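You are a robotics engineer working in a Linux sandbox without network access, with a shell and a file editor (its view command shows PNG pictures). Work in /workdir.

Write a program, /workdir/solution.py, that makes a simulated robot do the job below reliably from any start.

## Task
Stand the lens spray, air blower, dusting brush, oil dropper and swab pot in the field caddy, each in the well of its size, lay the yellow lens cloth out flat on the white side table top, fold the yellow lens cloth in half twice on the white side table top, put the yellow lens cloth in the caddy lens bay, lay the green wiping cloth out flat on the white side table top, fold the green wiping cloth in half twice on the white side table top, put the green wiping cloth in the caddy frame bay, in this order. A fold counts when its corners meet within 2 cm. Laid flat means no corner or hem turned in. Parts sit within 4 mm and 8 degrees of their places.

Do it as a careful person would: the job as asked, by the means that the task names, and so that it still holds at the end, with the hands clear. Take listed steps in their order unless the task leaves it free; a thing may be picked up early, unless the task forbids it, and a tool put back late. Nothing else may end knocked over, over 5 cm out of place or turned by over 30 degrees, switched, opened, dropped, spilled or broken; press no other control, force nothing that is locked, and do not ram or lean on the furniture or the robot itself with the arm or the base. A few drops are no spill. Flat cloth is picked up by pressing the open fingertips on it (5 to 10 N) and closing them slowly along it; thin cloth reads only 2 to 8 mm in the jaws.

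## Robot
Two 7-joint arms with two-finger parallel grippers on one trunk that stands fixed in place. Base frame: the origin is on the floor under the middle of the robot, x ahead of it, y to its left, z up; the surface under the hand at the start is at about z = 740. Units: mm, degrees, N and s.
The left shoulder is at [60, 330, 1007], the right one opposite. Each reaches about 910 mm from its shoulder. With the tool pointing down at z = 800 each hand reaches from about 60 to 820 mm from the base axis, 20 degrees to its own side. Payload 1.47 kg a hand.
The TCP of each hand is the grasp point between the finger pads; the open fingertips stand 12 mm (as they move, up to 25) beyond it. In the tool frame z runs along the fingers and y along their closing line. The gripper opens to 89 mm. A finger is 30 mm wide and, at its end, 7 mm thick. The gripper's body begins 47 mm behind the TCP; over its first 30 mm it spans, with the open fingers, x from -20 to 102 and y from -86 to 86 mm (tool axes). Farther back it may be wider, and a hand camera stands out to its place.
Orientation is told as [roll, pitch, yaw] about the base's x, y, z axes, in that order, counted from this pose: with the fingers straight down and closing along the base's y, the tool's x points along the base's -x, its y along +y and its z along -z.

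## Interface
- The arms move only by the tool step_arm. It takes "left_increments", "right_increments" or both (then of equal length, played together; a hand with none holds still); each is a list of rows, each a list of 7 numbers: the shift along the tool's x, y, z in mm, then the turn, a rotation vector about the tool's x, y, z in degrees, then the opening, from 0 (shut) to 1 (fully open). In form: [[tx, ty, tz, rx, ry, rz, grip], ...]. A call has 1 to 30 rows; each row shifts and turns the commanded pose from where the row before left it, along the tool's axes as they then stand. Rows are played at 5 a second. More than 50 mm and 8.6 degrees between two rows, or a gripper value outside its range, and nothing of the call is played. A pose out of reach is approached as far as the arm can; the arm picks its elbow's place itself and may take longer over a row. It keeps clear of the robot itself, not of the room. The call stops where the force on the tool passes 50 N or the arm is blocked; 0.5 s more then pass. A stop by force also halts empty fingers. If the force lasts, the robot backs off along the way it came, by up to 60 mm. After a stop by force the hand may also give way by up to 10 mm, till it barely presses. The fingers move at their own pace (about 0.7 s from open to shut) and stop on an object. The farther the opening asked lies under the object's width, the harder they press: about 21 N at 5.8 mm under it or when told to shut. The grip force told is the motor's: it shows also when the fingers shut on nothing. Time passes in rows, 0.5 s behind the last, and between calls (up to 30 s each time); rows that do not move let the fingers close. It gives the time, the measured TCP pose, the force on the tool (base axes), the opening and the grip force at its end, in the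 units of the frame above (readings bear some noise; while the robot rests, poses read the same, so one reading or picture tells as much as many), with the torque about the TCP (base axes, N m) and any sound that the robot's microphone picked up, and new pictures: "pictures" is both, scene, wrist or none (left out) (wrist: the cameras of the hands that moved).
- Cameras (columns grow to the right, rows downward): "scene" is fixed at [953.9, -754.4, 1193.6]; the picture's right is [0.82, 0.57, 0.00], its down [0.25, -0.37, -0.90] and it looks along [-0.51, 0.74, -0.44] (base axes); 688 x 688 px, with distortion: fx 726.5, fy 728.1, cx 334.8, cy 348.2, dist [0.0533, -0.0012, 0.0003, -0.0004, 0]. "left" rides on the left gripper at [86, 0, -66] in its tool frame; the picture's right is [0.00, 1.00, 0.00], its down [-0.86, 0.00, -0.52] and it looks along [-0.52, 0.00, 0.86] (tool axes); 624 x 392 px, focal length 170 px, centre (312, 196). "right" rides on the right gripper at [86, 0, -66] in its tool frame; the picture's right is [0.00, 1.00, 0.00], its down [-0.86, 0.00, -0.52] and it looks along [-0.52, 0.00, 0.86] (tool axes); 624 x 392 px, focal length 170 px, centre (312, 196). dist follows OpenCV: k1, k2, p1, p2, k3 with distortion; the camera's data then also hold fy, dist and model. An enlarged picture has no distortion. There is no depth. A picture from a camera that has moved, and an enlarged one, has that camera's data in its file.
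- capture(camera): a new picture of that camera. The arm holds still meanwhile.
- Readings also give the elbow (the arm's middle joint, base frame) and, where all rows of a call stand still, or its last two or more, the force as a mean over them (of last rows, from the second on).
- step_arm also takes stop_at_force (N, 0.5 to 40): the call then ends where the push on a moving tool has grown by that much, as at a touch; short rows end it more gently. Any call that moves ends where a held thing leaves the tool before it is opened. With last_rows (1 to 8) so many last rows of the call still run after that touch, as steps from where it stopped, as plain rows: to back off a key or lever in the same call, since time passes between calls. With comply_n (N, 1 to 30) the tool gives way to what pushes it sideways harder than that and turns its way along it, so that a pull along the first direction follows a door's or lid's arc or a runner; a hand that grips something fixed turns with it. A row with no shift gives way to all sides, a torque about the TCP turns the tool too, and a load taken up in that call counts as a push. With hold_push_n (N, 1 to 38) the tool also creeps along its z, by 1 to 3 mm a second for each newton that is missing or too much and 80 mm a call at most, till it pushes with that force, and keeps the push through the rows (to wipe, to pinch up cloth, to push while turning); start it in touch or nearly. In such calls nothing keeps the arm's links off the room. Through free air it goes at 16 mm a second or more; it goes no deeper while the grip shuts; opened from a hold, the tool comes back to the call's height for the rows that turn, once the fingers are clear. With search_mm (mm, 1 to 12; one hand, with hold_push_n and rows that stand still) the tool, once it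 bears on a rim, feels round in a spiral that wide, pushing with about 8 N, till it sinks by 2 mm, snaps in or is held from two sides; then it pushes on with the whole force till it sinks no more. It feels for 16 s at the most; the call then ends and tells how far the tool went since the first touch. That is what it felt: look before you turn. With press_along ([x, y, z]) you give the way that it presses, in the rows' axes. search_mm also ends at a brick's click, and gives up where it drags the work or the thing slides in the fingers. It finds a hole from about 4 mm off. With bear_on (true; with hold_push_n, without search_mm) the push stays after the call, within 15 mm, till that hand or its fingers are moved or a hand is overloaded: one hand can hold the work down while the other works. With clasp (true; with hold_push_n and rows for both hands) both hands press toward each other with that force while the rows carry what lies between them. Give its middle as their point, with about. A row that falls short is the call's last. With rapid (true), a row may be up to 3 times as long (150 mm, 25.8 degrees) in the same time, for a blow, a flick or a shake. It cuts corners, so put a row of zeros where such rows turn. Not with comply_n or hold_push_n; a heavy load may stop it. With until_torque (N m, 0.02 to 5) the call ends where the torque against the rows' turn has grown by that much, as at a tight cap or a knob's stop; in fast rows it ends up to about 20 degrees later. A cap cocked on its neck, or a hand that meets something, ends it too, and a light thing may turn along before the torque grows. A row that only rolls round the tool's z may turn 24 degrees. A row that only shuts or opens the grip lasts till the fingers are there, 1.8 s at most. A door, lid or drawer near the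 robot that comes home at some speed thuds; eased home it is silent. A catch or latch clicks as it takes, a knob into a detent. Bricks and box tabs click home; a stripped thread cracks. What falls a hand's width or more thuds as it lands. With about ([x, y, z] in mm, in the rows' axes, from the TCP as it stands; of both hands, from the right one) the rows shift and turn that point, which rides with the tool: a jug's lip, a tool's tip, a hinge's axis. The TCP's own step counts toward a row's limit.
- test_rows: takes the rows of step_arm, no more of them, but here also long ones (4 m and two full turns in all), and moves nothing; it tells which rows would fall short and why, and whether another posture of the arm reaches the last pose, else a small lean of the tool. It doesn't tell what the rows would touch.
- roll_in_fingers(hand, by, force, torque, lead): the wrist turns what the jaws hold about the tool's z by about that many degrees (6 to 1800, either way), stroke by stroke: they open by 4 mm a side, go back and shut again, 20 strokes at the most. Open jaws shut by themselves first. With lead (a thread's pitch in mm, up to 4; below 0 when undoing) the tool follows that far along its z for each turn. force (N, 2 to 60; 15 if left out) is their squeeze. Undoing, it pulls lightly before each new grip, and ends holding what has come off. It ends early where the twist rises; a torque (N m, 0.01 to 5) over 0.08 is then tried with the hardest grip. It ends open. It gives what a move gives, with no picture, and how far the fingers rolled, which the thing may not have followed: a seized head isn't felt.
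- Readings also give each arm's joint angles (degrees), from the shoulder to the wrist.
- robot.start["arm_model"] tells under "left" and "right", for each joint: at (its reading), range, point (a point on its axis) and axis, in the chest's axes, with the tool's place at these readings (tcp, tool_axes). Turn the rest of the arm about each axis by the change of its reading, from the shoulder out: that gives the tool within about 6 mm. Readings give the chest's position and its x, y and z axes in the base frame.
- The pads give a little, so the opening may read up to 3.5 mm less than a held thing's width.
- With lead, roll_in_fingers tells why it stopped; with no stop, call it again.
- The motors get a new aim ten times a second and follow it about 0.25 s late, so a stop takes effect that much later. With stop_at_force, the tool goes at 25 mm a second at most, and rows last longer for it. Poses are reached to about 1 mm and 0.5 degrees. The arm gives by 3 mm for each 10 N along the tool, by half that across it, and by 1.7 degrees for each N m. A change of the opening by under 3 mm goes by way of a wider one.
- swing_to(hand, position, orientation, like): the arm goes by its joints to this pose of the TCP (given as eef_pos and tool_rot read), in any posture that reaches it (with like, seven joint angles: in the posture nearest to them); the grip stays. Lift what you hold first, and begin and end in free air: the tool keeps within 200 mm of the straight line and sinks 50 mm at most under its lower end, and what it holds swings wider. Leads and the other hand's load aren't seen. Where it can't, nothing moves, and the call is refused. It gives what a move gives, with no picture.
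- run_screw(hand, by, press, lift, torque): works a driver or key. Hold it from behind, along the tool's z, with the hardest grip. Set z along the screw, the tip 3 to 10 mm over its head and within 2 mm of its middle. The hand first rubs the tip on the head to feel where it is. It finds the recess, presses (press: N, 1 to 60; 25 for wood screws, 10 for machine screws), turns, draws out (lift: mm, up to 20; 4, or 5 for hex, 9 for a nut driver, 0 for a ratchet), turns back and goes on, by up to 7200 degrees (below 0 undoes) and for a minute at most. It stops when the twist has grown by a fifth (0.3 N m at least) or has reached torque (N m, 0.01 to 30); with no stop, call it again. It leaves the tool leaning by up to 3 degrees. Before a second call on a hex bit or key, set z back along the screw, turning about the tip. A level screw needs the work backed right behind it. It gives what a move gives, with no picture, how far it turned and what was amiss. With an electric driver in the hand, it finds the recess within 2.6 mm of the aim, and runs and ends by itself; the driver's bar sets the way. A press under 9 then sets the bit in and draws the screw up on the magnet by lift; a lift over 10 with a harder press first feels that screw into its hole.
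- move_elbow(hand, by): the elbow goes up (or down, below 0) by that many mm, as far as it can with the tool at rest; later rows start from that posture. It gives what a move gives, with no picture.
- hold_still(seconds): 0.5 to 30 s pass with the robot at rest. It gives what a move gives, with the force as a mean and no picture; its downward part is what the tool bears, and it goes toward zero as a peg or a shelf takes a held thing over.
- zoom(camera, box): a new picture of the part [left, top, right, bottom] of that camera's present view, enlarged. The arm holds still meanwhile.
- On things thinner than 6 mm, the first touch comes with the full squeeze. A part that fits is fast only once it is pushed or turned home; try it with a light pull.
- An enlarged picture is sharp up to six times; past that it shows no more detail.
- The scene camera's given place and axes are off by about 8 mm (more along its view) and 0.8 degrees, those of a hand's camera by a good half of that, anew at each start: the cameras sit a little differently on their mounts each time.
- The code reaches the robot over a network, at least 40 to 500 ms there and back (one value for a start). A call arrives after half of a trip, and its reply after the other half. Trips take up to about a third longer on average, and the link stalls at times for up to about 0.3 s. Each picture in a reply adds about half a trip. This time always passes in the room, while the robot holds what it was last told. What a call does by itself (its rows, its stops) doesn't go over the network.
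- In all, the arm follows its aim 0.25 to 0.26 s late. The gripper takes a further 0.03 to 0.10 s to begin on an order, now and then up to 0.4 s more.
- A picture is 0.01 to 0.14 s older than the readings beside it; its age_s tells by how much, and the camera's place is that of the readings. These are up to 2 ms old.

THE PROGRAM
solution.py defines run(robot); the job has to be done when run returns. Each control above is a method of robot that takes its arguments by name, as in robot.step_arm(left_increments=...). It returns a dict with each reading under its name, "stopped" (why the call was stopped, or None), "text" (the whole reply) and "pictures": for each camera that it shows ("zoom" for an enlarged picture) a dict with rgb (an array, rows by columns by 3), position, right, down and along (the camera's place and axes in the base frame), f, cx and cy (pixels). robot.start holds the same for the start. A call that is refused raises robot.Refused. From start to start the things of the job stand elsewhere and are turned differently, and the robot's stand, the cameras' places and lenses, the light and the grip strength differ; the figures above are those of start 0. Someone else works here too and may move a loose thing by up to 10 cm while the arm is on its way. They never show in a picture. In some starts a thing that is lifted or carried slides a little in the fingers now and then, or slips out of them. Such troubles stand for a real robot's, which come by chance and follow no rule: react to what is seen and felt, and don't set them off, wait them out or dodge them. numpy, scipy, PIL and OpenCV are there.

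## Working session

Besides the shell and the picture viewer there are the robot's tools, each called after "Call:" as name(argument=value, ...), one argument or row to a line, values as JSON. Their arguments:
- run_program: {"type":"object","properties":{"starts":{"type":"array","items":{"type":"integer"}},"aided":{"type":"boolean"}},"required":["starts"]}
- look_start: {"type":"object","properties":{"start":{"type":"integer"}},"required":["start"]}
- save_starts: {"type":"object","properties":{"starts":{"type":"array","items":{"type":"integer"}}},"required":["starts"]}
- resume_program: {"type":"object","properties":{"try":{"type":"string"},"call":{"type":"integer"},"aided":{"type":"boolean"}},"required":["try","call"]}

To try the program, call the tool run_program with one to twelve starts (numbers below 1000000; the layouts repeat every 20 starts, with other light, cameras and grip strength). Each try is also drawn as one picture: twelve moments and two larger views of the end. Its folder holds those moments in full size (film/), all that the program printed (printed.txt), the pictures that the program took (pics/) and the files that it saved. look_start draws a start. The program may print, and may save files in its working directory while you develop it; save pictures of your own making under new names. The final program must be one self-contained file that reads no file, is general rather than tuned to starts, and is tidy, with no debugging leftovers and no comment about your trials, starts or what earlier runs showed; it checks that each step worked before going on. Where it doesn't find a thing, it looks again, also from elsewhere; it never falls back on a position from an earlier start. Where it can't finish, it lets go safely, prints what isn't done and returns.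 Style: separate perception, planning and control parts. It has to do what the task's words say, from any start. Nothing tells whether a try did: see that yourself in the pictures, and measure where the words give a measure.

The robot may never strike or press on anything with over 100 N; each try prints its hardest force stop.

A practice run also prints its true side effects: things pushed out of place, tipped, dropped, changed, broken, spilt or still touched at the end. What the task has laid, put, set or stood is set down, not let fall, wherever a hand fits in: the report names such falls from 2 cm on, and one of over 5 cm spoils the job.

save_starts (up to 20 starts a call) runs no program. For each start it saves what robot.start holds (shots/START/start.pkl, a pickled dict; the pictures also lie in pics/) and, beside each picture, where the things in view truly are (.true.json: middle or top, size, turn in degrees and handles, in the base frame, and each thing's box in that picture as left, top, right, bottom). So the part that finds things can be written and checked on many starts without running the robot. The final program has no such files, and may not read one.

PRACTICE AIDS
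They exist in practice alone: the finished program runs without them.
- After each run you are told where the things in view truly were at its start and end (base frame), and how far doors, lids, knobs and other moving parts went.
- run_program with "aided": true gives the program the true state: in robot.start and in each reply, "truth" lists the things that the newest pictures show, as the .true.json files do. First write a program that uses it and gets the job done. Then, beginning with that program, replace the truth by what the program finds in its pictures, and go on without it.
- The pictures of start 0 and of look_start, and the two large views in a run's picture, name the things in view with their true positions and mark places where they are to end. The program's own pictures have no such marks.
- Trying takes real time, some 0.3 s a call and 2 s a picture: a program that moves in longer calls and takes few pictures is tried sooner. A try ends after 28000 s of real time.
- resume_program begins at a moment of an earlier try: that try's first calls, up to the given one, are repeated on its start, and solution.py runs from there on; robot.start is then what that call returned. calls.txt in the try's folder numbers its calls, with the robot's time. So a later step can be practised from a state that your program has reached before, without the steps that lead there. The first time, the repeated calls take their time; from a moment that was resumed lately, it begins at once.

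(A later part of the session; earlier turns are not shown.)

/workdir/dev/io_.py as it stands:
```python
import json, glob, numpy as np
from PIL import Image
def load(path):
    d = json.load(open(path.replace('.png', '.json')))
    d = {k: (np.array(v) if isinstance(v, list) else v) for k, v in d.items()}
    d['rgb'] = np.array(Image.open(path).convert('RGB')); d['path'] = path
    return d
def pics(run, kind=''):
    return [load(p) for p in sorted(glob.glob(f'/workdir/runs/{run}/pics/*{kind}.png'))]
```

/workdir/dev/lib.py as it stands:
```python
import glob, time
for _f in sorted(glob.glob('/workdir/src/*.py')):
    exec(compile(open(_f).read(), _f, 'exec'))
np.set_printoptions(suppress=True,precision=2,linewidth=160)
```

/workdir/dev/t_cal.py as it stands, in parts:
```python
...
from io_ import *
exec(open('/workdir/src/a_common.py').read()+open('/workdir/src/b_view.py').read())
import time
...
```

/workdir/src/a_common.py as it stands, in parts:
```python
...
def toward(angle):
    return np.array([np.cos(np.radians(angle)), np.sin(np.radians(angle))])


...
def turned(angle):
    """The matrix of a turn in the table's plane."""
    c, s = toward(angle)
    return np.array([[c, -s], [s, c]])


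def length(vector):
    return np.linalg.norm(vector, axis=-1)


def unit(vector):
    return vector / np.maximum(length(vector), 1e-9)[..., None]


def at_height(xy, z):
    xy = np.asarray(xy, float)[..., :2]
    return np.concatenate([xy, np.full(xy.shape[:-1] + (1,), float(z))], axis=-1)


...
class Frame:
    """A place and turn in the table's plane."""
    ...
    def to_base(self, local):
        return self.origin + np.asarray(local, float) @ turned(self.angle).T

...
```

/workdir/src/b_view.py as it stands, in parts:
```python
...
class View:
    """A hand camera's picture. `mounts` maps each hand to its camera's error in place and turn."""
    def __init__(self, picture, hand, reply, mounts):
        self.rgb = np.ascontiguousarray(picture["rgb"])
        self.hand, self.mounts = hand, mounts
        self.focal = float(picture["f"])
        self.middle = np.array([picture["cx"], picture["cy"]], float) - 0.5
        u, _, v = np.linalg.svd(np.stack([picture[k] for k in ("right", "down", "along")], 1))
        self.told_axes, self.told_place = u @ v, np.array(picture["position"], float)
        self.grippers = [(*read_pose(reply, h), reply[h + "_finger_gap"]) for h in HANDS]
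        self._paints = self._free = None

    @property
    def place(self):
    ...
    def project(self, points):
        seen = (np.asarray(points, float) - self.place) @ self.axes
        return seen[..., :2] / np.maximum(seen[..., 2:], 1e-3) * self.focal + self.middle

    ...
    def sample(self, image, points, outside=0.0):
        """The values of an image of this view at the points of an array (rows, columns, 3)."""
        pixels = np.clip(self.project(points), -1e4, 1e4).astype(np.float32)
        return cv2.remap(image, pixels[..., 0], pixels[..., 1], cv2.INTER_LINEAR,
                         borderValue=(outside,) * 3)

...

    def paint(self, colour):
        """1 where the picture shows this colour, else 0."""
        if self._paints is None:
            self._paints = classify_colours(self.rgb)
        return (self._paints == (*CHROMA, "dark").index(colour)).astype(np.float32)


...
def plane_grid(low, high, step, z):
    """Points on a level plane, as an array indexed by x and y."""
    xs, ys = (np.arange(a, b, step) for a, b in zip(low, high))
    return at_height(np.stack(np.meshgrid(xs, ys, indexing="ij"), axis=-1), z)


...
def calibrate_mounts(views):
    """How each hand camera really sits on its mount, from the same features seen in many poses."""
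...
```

View /workdir/viz/s0.png

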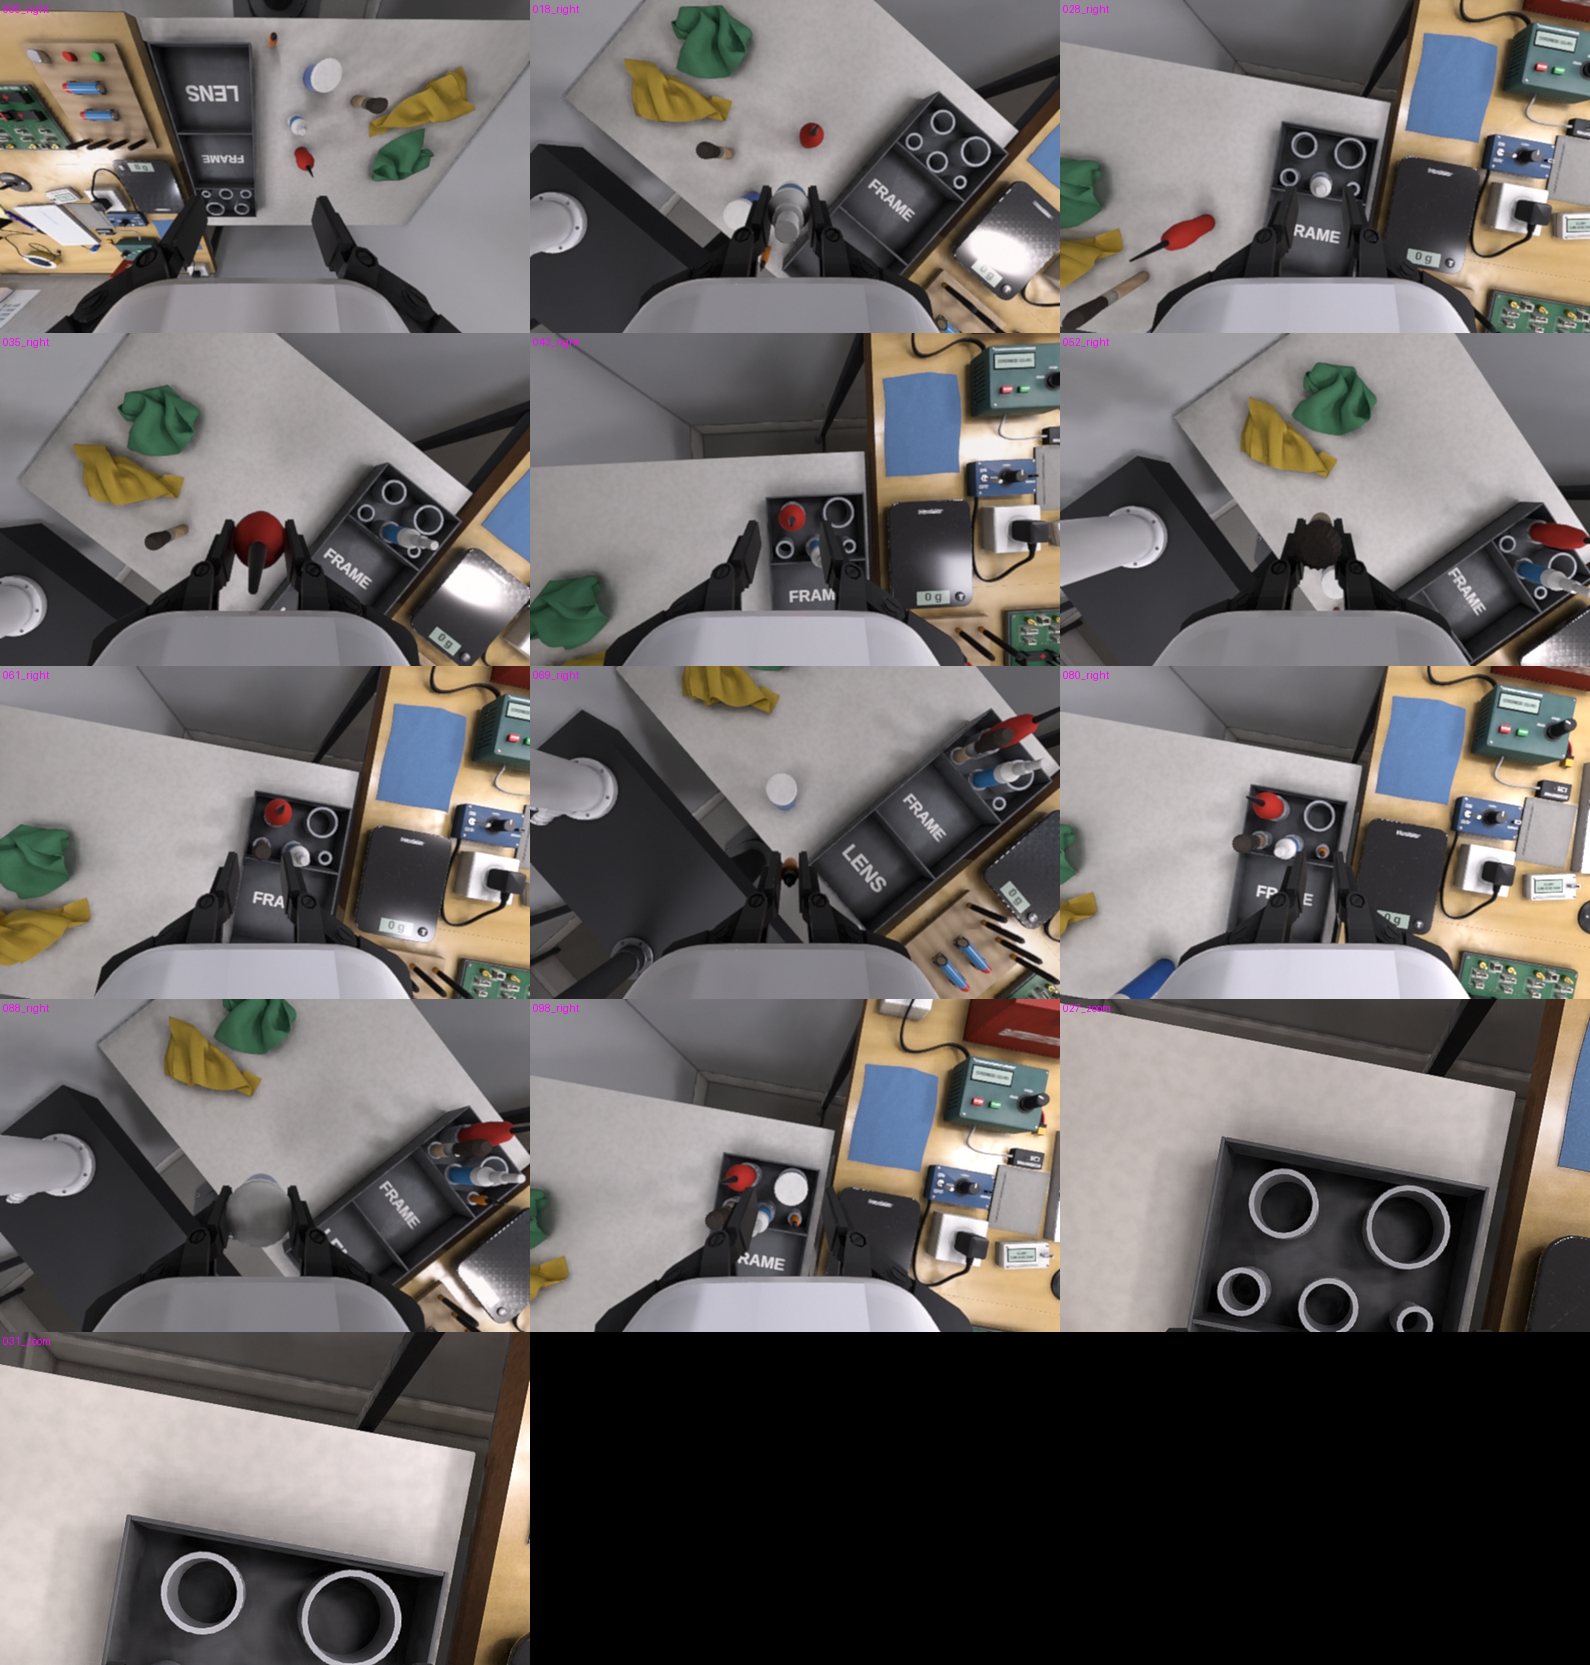

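```bash
cd /workdir; python3 - <<'EOF'
import re
p='src/b_view.py'; s=open(p).read()
s=s.replace('''        self._paints = self._free = None
''','''        self._paints = self._free = None
        self._contrasts = {}
''')
s=s.replace('''    def paint(self, colour):''','''    def contrast(self, blur):
        """The products xx, xy and yy of the colour gradient, at a blur given in pixels."""
        blur = round(max(blur, 0.7), 1)
        if blur not in self._contrasts:
            smooth = cv2.GaussianBlur(self.rgb.astype(np.float32), (0, 0), blur) * (blur / 100)
            down, right = np.gradient(smooth, axis=(0, 1))
            self._contrasts[blur] = np.dstack([(a * b).sum(axis=2) for a, b in
                                               ((right, right), (right, down), (down, down))])
        return self._contrasts[blur]

    def edge_support(self, points, tangents, blur):
        """How clearly (0 to 1) each row of points lies on edges that run along their tangents."""
        pixels = self.project(points)
        x, y = np.moveaxis(unit(self.project(points + tangents) - pixels), -1, 0)
        scale = self.focal / max((points.mean(axis=(0, 1)) - self.place) @ self.axes[:, 2], 20.0)
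        xx, xy, yy = np.moveaxis(self.sample(self.contrast(blur * scale), points), -1, 0)
        step = np.sqrt(np.maximum((xx - yy) * (y * y - x * x) - 4 * xy * x * y, 0.0))
        seen = self.sample(self.free, points)
        return (seen * step / (step + 0.12)).sum(axis=1) / np.maximum(seen.sum(axis=1),
                                                                      0.4 * points.shape[1])

    def paint(self, colour):''')
open(p,'w').write(s)
EOF
cat > src/c_things.py <<'EOF'
# ======================================================================================
# Perception: table, caddy and tools
# ======================================================================================

ROOM_LOW, ROOM_HIGH = np.array([60.0, -600.0]), np.array([1100.0, 700.0])

# Where a tool is: the middle of its foot and the direction from there to its top.
Stance = namedtuple("Stance", "foot axis")


def standing(xy, z=TABLE_Z):
    return Stance(at_height(xy, z), UP)


def best_on_grid(score, start, spans, count):
    """The best of count values for each parameter within start +- spans, and its score."""
    steps = [np.linspace(-span, span, count if span else 1) for span in spans]
    trials = start + np.stack(np.meshgrid(*steps, indexing="ij"), axis=-1).reshape(-1, len(spans))
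    scores = np.concatenate([score(trials[i:i + 500]) for i in range(0, len(trials), 500)])
    return trials[scores.argmax()], float(scores.max())


def circle(radius, spacing):
    """Points round the origin and their tangents."""
    radial = toward(np.linspace(0, 360, max(int(2 * np.pi * radius / spacing), 8), False)).T
    return radius * radial, radial @ turned(90).T


def rectangle(size, spacing):
    """Points on a rectangle round the origin and their tangents."""
    corners = np.array([[1, 1], [-1, 1], [-1, -1], [1, -1]]) * np.asarray(size) / 2
    sides = [np.linspace(a, b, int(length(b - a) / spacing) + 1, False)
             for a, b in zip(corners, np.roll(corners, -1, axis=0))]
    return np.vstack(sides), np.vstack([[unit(side[1] - side[0])] * len(side) for side in sides])


def shifted(image, offset):
    """The image whose value at each cell is that found so many cells farther on."""
    return ndimage.shift(image, -np.round(offset), order=0)


def find_table(views):
    """The table top: the rectangle of its size that is brighter inside than outside."""
    step = 4.0
    grid = plane_grid(ROOM_LOW - [0, 0], ROOM_HIGH, step, TABLE_Z)
    slopes, weights = 0.0, 1e-3
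    for view in views:
        seen = cv2.erode(view.sample(view.free, grid), np.ones((5, 5)))
        light = cv2.GaussianBlur(np.log(view.sample(view.grey, grid) + 20), (0, 0), 0.8)
        slopes = slopes + np.tanh(np.array(np.gradient(light)) / 0.04) * seen
        weights = weights + seen
    slopes = (slopes / weights).astype(np.float32)
    best = (-np.inf, None)
    for angle in np.arange(-90.0, 90.0):
        kernels = np.zeros((2, 245, 245), np.float32)
        points, tangents = (part @ turned(angle).T for part in rectangle(TABLE_SIZE, step))
        rows, columns = np.round(points / step).astype(int).T + 122
        kernels[:, rows, columns] = turned(90) @ tangents.T / len(points)
        scores = sum(cv2.filter2D(slope, -1, kernel, borderType=cv2.BORDER_CONSTANT)
                     for slope, kernel in zip(slopes, kernels))
        if scores.max() > best[0]:
            best = scores.max(), Frame(grid.reshape(-1, 3)[scores.argmax(), :2], angle)
    return best[1] if best[0] > 0.25 else None


def find_caddy(views):
    """The caddy, roughly, by the five bright rims of its empty wells."""
    step = 2.0
    grid = plane_grid(ROOM_LOW, ROOM_HIGH, step, TABLE_Z + CADDY_RIM)
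    light, weights = 0.0, 1e-12
    for view in views:
        weight = (view.sample(view.free, grid) > 0.99) * (length(grid - view.place) / 300) ** -6.0
        light = light + weight * np.log(view.sample(view.grey, grid) + 20)
        weights = weights + weight
    light = (light / weights).astype(np.float32)
    radius = length(plane_grid((-40, -40), (41, 41), step, 0.0))
    rims = []
    for tool in TOOLS:
        rings = [np.exp(-((radius - tool.well_radius - 1.5 - off) / 1.5) ** 2) for off in (0, -4, 4)]
        on, inside, outside = (cv2.filter2D(light, -1, ring / ring.sum()) for ring in rings)
        rims.append(cv2.dilate(on - np.maximum(inside, outside), np.ones((3, 3))))
    middle = np.mean([tool.well for tool in TOOLS], axis=0)
    best = (-np.inf, None)
    for angle in np.arange(-180.0, 180.0, 3.0):
        scores = sum(np.minimum(shifted(rim, turned(angle) @ (tool.well - middle) / step), 0.3)
                     for tool, rim in zip(TOOLS, rims)) / len(TOOLS)
        if scores.max() > best[0]:
            place = grid.reshape(-1, 3)[scores.argmax(), :2]
            best = scores.max(), Frame(place - turned(angle) @ middle, angle)
    return best[1] if best[0] > 0.1 else None


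def fit_caddy(views, caddy, reach):
    """The caddy's exact place, within reach of where it is believed to be, and the fit's quality."""
    middle = np.mean([tool.well for tool in TOOLS], axis=0)
    rims = [(points + tool.well, tangents) for tool in TOOLS for wall in (0.0, 3.0)
            for points, tangents in [circle(tool.well_radius + wall, 5.0)]]
    walls = rectangle(CADDY_SIZE, 12.0)
    points = np.vstack([at_height(part - middle, TABLE_Z + CADDY_RIM) for part, _ in rims]
                       + [at_height(walls[0] - middle, TABLE_Z + CADDY_WALL)])
    tangents = at_height(np.vstack([part for _, part in rims] + [walls[1]]), 0.0)

    def score(trials, blur):
        turns = Rotation.from_euler("z", trials[:, 2:], degrees=True).as_matrix().transpose(0, 2, 1)
        placed = points @ turns + at_height(trials, 0.0)[:, None]
        return np.mean([view.edge_support(placed, tangents @ turns, blur) for view in views], axis=0)

    found = np.r_[caddy.to_base(middle), caddy.angle]
    while True:
        found, quality = best_on_grid(lambda trials: score(trials, reach / 8), found,
                                      (reach, reach, reach / 2), 9)
        if reach < 0.6:
            return Frame(found[:2] - turned(found[2]) @ middle, found[2]), quality
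        reach /= 3


def tool_radius(tool, heights):
    return np.interp(heights, *np.transpose(tool.profile), left=0.0, right=0.0)


def tool_height(tool):
    return float(tool.profile[-1][0])


def tool_edges(tool, stance, eye):
    """Points on the edges that a tool shows to an eye, and their tangents."""
    rise = (eye - stance.foot) @ stance.axis
    front = eye - stance.foot - rise * stance.axis + 1e-6 * np.roll(stance.axis, 1)
    axes, away = np.stack([unit(front), np.cross(stance.axis, unit(front)), stance.axis]), length(front)
    outline = np.array([(0, 0), *tool.profile, (tool_height(tool), 0)], float)
    up, out = unit(np.diff(outline, axis=0)).T
    points, tangents = [], []

    def facing(face, cosines):
        """Above 0 where a band of the surface faces the eye."""
        height, radius = outline[face]
        return up[face] * (away * cosines - radius) - out[face] * (rise - height)

    for face in range(1, len(up)):
        height, radius = outline[face]
        ring, along = circle(radius, 2.0)
        sharp = up[face - 1] * up[face] + out[face - 1] * out[face] < 0.6
        keep = sharp | (facing(face - 1, ring[:, 0] / radius) * facing(face, ring[:, 0] / radius) < 0)
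        points.append(at_height(ring, height)[keep])
        tangents.append(at_height(along, 0.0)[keep])
        cosine = -facing(face, 0.0) / max(up[face] * away, 1e-9)
        if abs(cosine) < 1:
            heights = np.arange(height + 1, outline[face + 1, 0], 2.0 / max(away / abs(rise), 0.3))
            for side in (1, -1):
                radial = np.array([cosine, side * np.sqrt(1 - cosine ** 2)])
                points.append(np.c_[np.outer(tool_radius(tool, heights), radial), heights])
                tangents.append(np.tile(np.r_[out[face] * radial, up[face]], (len(heights), 1)))
    for height, _ in tool.paint[:-1]:
        ring, along = circle(tool_radius(tool, height), 2.0)
        points.append(at_height(ring, height))
        tangents.append(at_height(along, 0.0))
    points, tangents = np.vstack(points), np.vstack(tangents)
    sight = points[:, None] + unit([away, 0, rise] - points)[:, None] * np.arange(1, 120, 2)[:, None]
    visible = (length(sight[..., :2]) > tool_radius(tool, sight[..., 2]) - 0.2).all(axis=1)
    return stance.foot + points[visible] @ axes, tangents[visible] @ axes


def paint_match(views, tool, feet, axis=UP):
    """How well (0 to 1) the views show the tool's colours, for an array (rows, columns, 3) of feet."""
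    shares, low = [], 0.0
    for high, colour in tool.paint:
        if colour != "white":
            found, weights = 0.0, 1e-3
            for view in views:
                paint = view.paint(colour)
                for height in np.linspace(low, high, 5)[1:-1]:
                    middles = feet + height * axis
                    sight = unit(view.place - middles)
                    front = sight - (sight @ axis)[..., None] * axis
                    points = middles + 0.8 * tool_radius(tool, height) * unit(front)
                    weight = view.sample(view.free, points) * np.minimum(length(front), 0.5) ** 2
                    found, weights = found + weight * view.sample(paint, points), weights + weight
            shares.append(found / weights)
        low = high
    return shares[0] * (0.5 + 0.5 * shares[-1]) if len(shares) > 1 else shares[0]


def fit_standing(views, tool, stance, reach):
    """Where exactly an upright tool stands, within reach of that stance, and the fit's quality."""
    while True:
        edges = [tool_edges(tool, stance, view.place) for view in views]

        def score(shifts):
            return np.mean([view.edge_support(points + at_height(shifts, 0.0)[:, None], tangents,
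                                              reach / 8)
                            for view, (points, tangents) in zip(views, edges)], axis=0)

        shift, quality = best_on_grid(score, np.zeros(2), (reach, reach), 13)
        stance = Stance(stance.foot + at_height(shift, 0.0), stance.axis)
        if reach < 1.0:
            return stance, quality
        reach /= 4


def find_standing(views, tool, table):
    """Where a tool stands upright on the table, or None."""
    feet = at_height(table.to_base(plane_grid(-TABLE_SIZE / 2, TABLE_SIZE / 2, 4.0, 0.0)[..., :2]),
                     TABLE_Z)
    match = cv2.GaussianBlur(paint_match(views, tool, feet), (0, 0), tool.width / 16)
    fits = []
    while match.max() > 0.15 and len(fits) < 4:
        foot = feet.reshape(-1, 3)[match.argmax()]
        match[length(feet - foot) < 24] = 0.0
        stance, quality = fit_standing(views, tool, standing(foot), 14.0)
        fits.append((quality * paint_match(views, tool, stance.foot[None, None]).item(), stance))
    quality, stance = max(fits, key=lambda fit: fit[0], default=(0.0, None))
    return stance if quality > 0.12 else None


def fit_held(view, tool, stance, ahead, pivot):
    """How a tool sits in the jaws, where it can slide ahead or down and swivel about the pivot."""
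    across = np.cross(UP, ahead)

    def moves(trials):
        turns = Rotation.from_rotvec(trials[:, 2:] * across, degrees=True).as_matrix()
        return turns.transpose(0, 2, 1), pivot + trials[:, :1] * ahead + trials[:, 1:2] * UP

    start = stance
    found, spans = np.zeros(3), np.array([5.0, 14.0, 7.0])
    for blur in (0.8, 0.4, 0.2):
        points, tangents = tool_edges(tool, stance, view.place)
        turn, place = (part[0] for part in moves(found[None]))
        points, tangents = (points - place) @ turn.T, tangents @ turn.T

        def score(trials):
            turns, places = moves(trials)
            return (view.edge_support(points @ turns + places[:, None], tangents @ turns, blur)
                    - 0.02 * length(trials / [3.0, 5.0, 2.0]))

        found, quality = best_on_grid(score, found, spans, 13)
        turn, place = (part[0] for part in moves(found[None]))
        stance, spans = Stance((start.foot - pivot) @ turn + place, start.axis @ turn), spans / 4
    return stance, quality
EOF
cat > dev/off.py <<'EOF'
from lib import *
from io_ import load,pics
import pickle,json
def fake(pic,mounts,gap=89,hand='right'):
    A=np.stack([pic[k] for k in ('right','down','along')],1); u,_,v=np.linalg.svd(A@CAMERA_AXES.T); R=u@v
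    tcp=pic['position']-R@CAMERA_PLACE; e=Rotation.from_matrix(R@TOOL_AT_ZERO).as_euler('xyz',degrees=True)
    rep={}
    for h in HANDS: rep.update({h+'_eef_pos':tcp,h+'_tool_rot':e,h+'_finger_gap':gap})
    return View(pic,hand,rep,mounts)
def truth0(s):
    T={}
    for f in glob.glob(f'/workdir/shots/{s%20}/pics/*.true.json'):
        for t in json.load(open(f))['things']: T[t['name']]=t
    return T
def overlay(v,pts,path=None,sc=2,col=(0,255,0),im=None):
    if im is None: im=cv2.resize(v.rgb,None,fx=sc,fy=sc,interpolation=cv2.INTER_CUBIC)
    for p in v.project(pts): cv2.circle(im,tuple(int(x) for x in np.clip(np.round((p+.5)*sc-.5),-9999,9999)),1,col,-1)
    if path: cv2.imwrite(path,im[...,::-1])
    return im
EOF
cat > dev/t_things.py <<'EOF'
from off import *
for s in (0,1,4):
    M={h:np.zeros(6) for h in HANDS}; T=truth0(s)
    V=[fake(p,M) for p in pics(f'003_start{s}','right')]; Z=[fake(p,M) for p in pics(f'003_start{s}','zoom')]
    M.update(calibrate_mounts(V)); W=V[:6]
    t=time.time(); tb=find_table(W); print('table',tb.origin,tb.angle,T['white side table top']['top'],round(time.time()-t,1))
    t=time.time(); c=find_caddy(W); print('caddy',c.origin,c.angle,T['field caddy']['centre'],round(time.time()-t,1))
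    for vs in (W[2:5],[V[7]],[Z[0]],[V[8]],[V[9]]):
        t=time.time(); c2,q=fit_caddy(vs,c,8); print('  fit',c2.to_base([128,0]),round(c2.angle,2),round(q,2),round(time.time()-t,1))
    for tool in TOOLS:
        t=time.time(); st=find_standing(W,tool,tb); tr=np.array(T[tool.name]['centre'][:2])
        o=[]
        for v in V[10:13]:
            a,q=fit_standing([v],tool,standing(tr+[3,-4]),12); o.append(((a.foot[:2]-tr).round(1).tolist(),round(q,2),round(paint_match([v],tool,a.foot[None,None]).item(),2)))
        print(tool.name,None if st is None else (st.foot[:2]-tr,round(fit_standing(W,tool,st,.5)[1],2),round(paint_match(W,tool,st.foot[None,None]).item(),2)),round(time.time()-t,1),o)
EOF
cd dev && python3 t_things.py
```

```text
table [608.  88.] 0.0 [610.0, 98.0, 740.0] 1.7
caddy [ 586.61 -169.96] -3.0 [588.0, -177.0, 757.0] 1.7
  fit [ 716.33 -177.15] 0.26 0.6 0.5
  fit [ 715.66 -176.85] -0.26 0.77 0.2
  fit [ 715.59 -177.11] 0.0 0.75 0.2
  fit [ 715.44 -177.11] 0.33 0.75 0.2
  fit [ 715.66 -176.57] 0.11 0.77 0.2
lens spray (array([-0.29,  0.38]), 0.37, 0.76) 0.9 [([-1.0, 0.2], 0.34, 0.68), ([0.1, 0.8], 0.45, 0.43), ([-0.4, 0.9], 0.51, 0.66)]
air blower (array([-0.08,  0.21]), 0.61, 0.96) 0.8 [([-0.6, 0.5], 0.68, 0.99), ([1.2, -0.1], 0.71, 1.0), ([-0.8, 1.0], 0.69, 0.98)]
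dusting brush (array([0.17, 1.17]), 0.68, 1.0) 0.9 [([-0.9, 1.0], 0.59, 1.0), ([-0.2, 0.4], 0.74, 0.59), ([-0.6, 0.6], 0.73, 1.0)]
oil dropper (array([-0.1,  0.5]), 0.55, 0.96) 0.4 [([-0.1, 1.8], 0.49, 0.0), ([0.8, 0.1], 0.64, 0.86), ([-0.4, 0.0], 0.55, 1.0)]
swab pot (array([-0.56,  0.08]), 0.55, 1.0) 0.8 [([-0.9, -0.4], 0.63, 0.0), ([-0.6, -0.4], 0.68, 0.0), ([-0.5, -0.5], 0.64, 0.0)]
table [660.  88.] 0.0 [660.0, 98.0, 740.0] 1.8
caddy [ 636.61 -169.96] -3.0 [638.0, -177.0, 757.0] 1.7
  fit [ 766.4 -177. ] 0.41 0.57 0.5
  fit [ 765.73 -176.22] 0.0 0.77 0.2
  fit [ 765.81 -176.48] 0.07 0.72 0.2
  fit [ 765.66 -176.6 ] 0.19 0.77 0.2
  fit [ 765.44 -176.64] 0.11 0.77 0.2
lens spray (array([-0.1 ,  1.52]), 0.46, 0.88) 0.9 [([-1.2, 0.6], 0.5, 0.0), ([-0.4, 0.8], 0.36, 0.0), ([-0.1, 0.8], 0.5, 0.0)]
air blower (array([0.02, 1.1 ]), 0.7, 0.99) 0.9 [([-0.9, 0.2], 0.75, 1.0), ([-0.1, 0.1], 0.76, 0.5), ([-1.0, 0.8], 0.72, 1.0)]
dusting brush (array([-0.44,  1.35]), 0.53, 0.8) 0.9 [([18.8, -18.9], 0.01, 0.0), ([-0.8, 0.2], 0.71, 1.0), ([-1.0, 0.8], 0.7, 1.0)]
oil dropper (array([-0.4 ,  0.75]), 0.47, 0.66) 0.4 [([-0.2, 0.5], 0.63, 0.88), ([-0.2, 0.2], 0.63, 0.58), ([-0.4, 0.8], 0.64, 1.0)]
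swab pot (array([-0.29,  0.9 ]), 0.59, 0.96) 0.8 [([-0.9, 0.1], 0.62, 0.63), ([-0.5, 0.0], 0.7, 0.0), ([-0.2, 0.1], 0.64, 0.0)]
table [560. 188.] 0.0 [560.0, 198.0, 740.0] 1.8
caddy [538.61 -69.96] -3.0 [538.0, -77.0, 757.0] 1.8
  fit [667.07 -77.6 ] 0.26 0.6 0.5
  fit [666.55 -77.09] -0.04 0.82 0.2
  fit [666.7  -77.47] 0.15 0.78 0.2
  fit [666.4  -77.75] 0.26 0.81 0.2
  fit [666.55 -77.2 ] 0.04 0.8 0.2
lens spray (array([ 0.15, -0.5 ]), 0.38, 0.86) 0.9 [([1.1, -0.6], 0.34, 0.0), ([-0.8, -0.2], 0.49, 0.0), ([0.0, -0.8], 0.64, 1.0)]
air blower (array([ 0.85, -0.6 ]), 0.73, 1.0) 0.7 [([0.6, -0.8], 0.74, 1.0), ([0.8, -1.6], 0.69, 1.0), ([0.2, -1.1], 0.73, 1.0)]
dusting brush (array([0.4 , 0.31]), 0.56, 1.0) 0.9 [([-0.2, 0.4], 0.69, 0.5), ([0.9, -0.9], 0.72, 0.99), ([0.1, -0.4], 0.67, 1.0)]
oil dropper (array([ 0.83, -0.04]), 0.57, 0.99) 0.5 [([-12.8, -19.8], 0.0, 0.0), ([1.6, -0.6], 0.65, 0.87), ([0.2, -0.1], 0.68, 1.0)]
swab pot (array([ 1.08, -0.19]), 0.38, 1.0) 1.1 [([0.8, -1.1], 0.58, 0.0), ([1.0, -1.8], 0.49, 0.93), ([0.2, -1.2], 0.55, 0.0)]
```

```bash
cd /workdir/dev; cat > t_held.py <<'EOF'
from off import *
M={h:np.zeros(6) for h in HANDS}; P=pics('004_start5','right'); gaps=[89,32,40,43,52,25,37,16,24,48,58]
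V=[fake(p,M,g) for p,g in zip(P,gaps)]; M.update(calibrate_mounts(V)); print(M)
ims=[]
for tool,v in zip(TOOLS,V[1::2]):
    tcp,R,g=v.grippers[0]; ahead=unit(R[:,0]*[1,1,0]); s0=Stance(tcp+tool.hold[1]*ahead-tool.hold[0]*UP,UP)
    t=time.time(); s,q=fit_held(v,tool,s0,ahead,tcp+12*R[:,2]); print(tool.name,(s.foot-s0.foot)@ahead,(s.foot-s0.foot)[2],np.degrees(s.axis@ahead),q,time.time()-t)
    im=overlay(v,tool_edges(tool,s,v.place)[0],sc=4); ims.append(im[600:1250,1050:1450])
cv2.imwrite('/workdir/viz/s0.png',np.hstack(ims)[...,::-1])
EOF
python3 t_held.py
```

```text
{'left': array([0., 0., 0., 0., 0., 0.]), 'right': array([ 3.46, -1.24, -5.46,  0.24,  0.37, -0.13])}
lens spray -1.338321263253127 -4.116588749367224 1.3123852137081804 0.5266610614748904 0.23369193077087402
air blower -0.7107480479169073 -3.8203209182564706 1.0207793249571984 0.5761442843318797 0.20581579208374023
dusting brush -1.5238798850706334 -4.055062038889105 0.87496598875111 0.6273043692973395 0.15872955322265625
oil dropper 1.0766829134308387 -1.0129249546812389 0.1458331758720626 0.41352413574666175 0.14902758598327637
swab pot 0.9185993941602955 -6.278286178612461 -0.5833232558609686 0.45914809421372005 0.22588419914245605
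```

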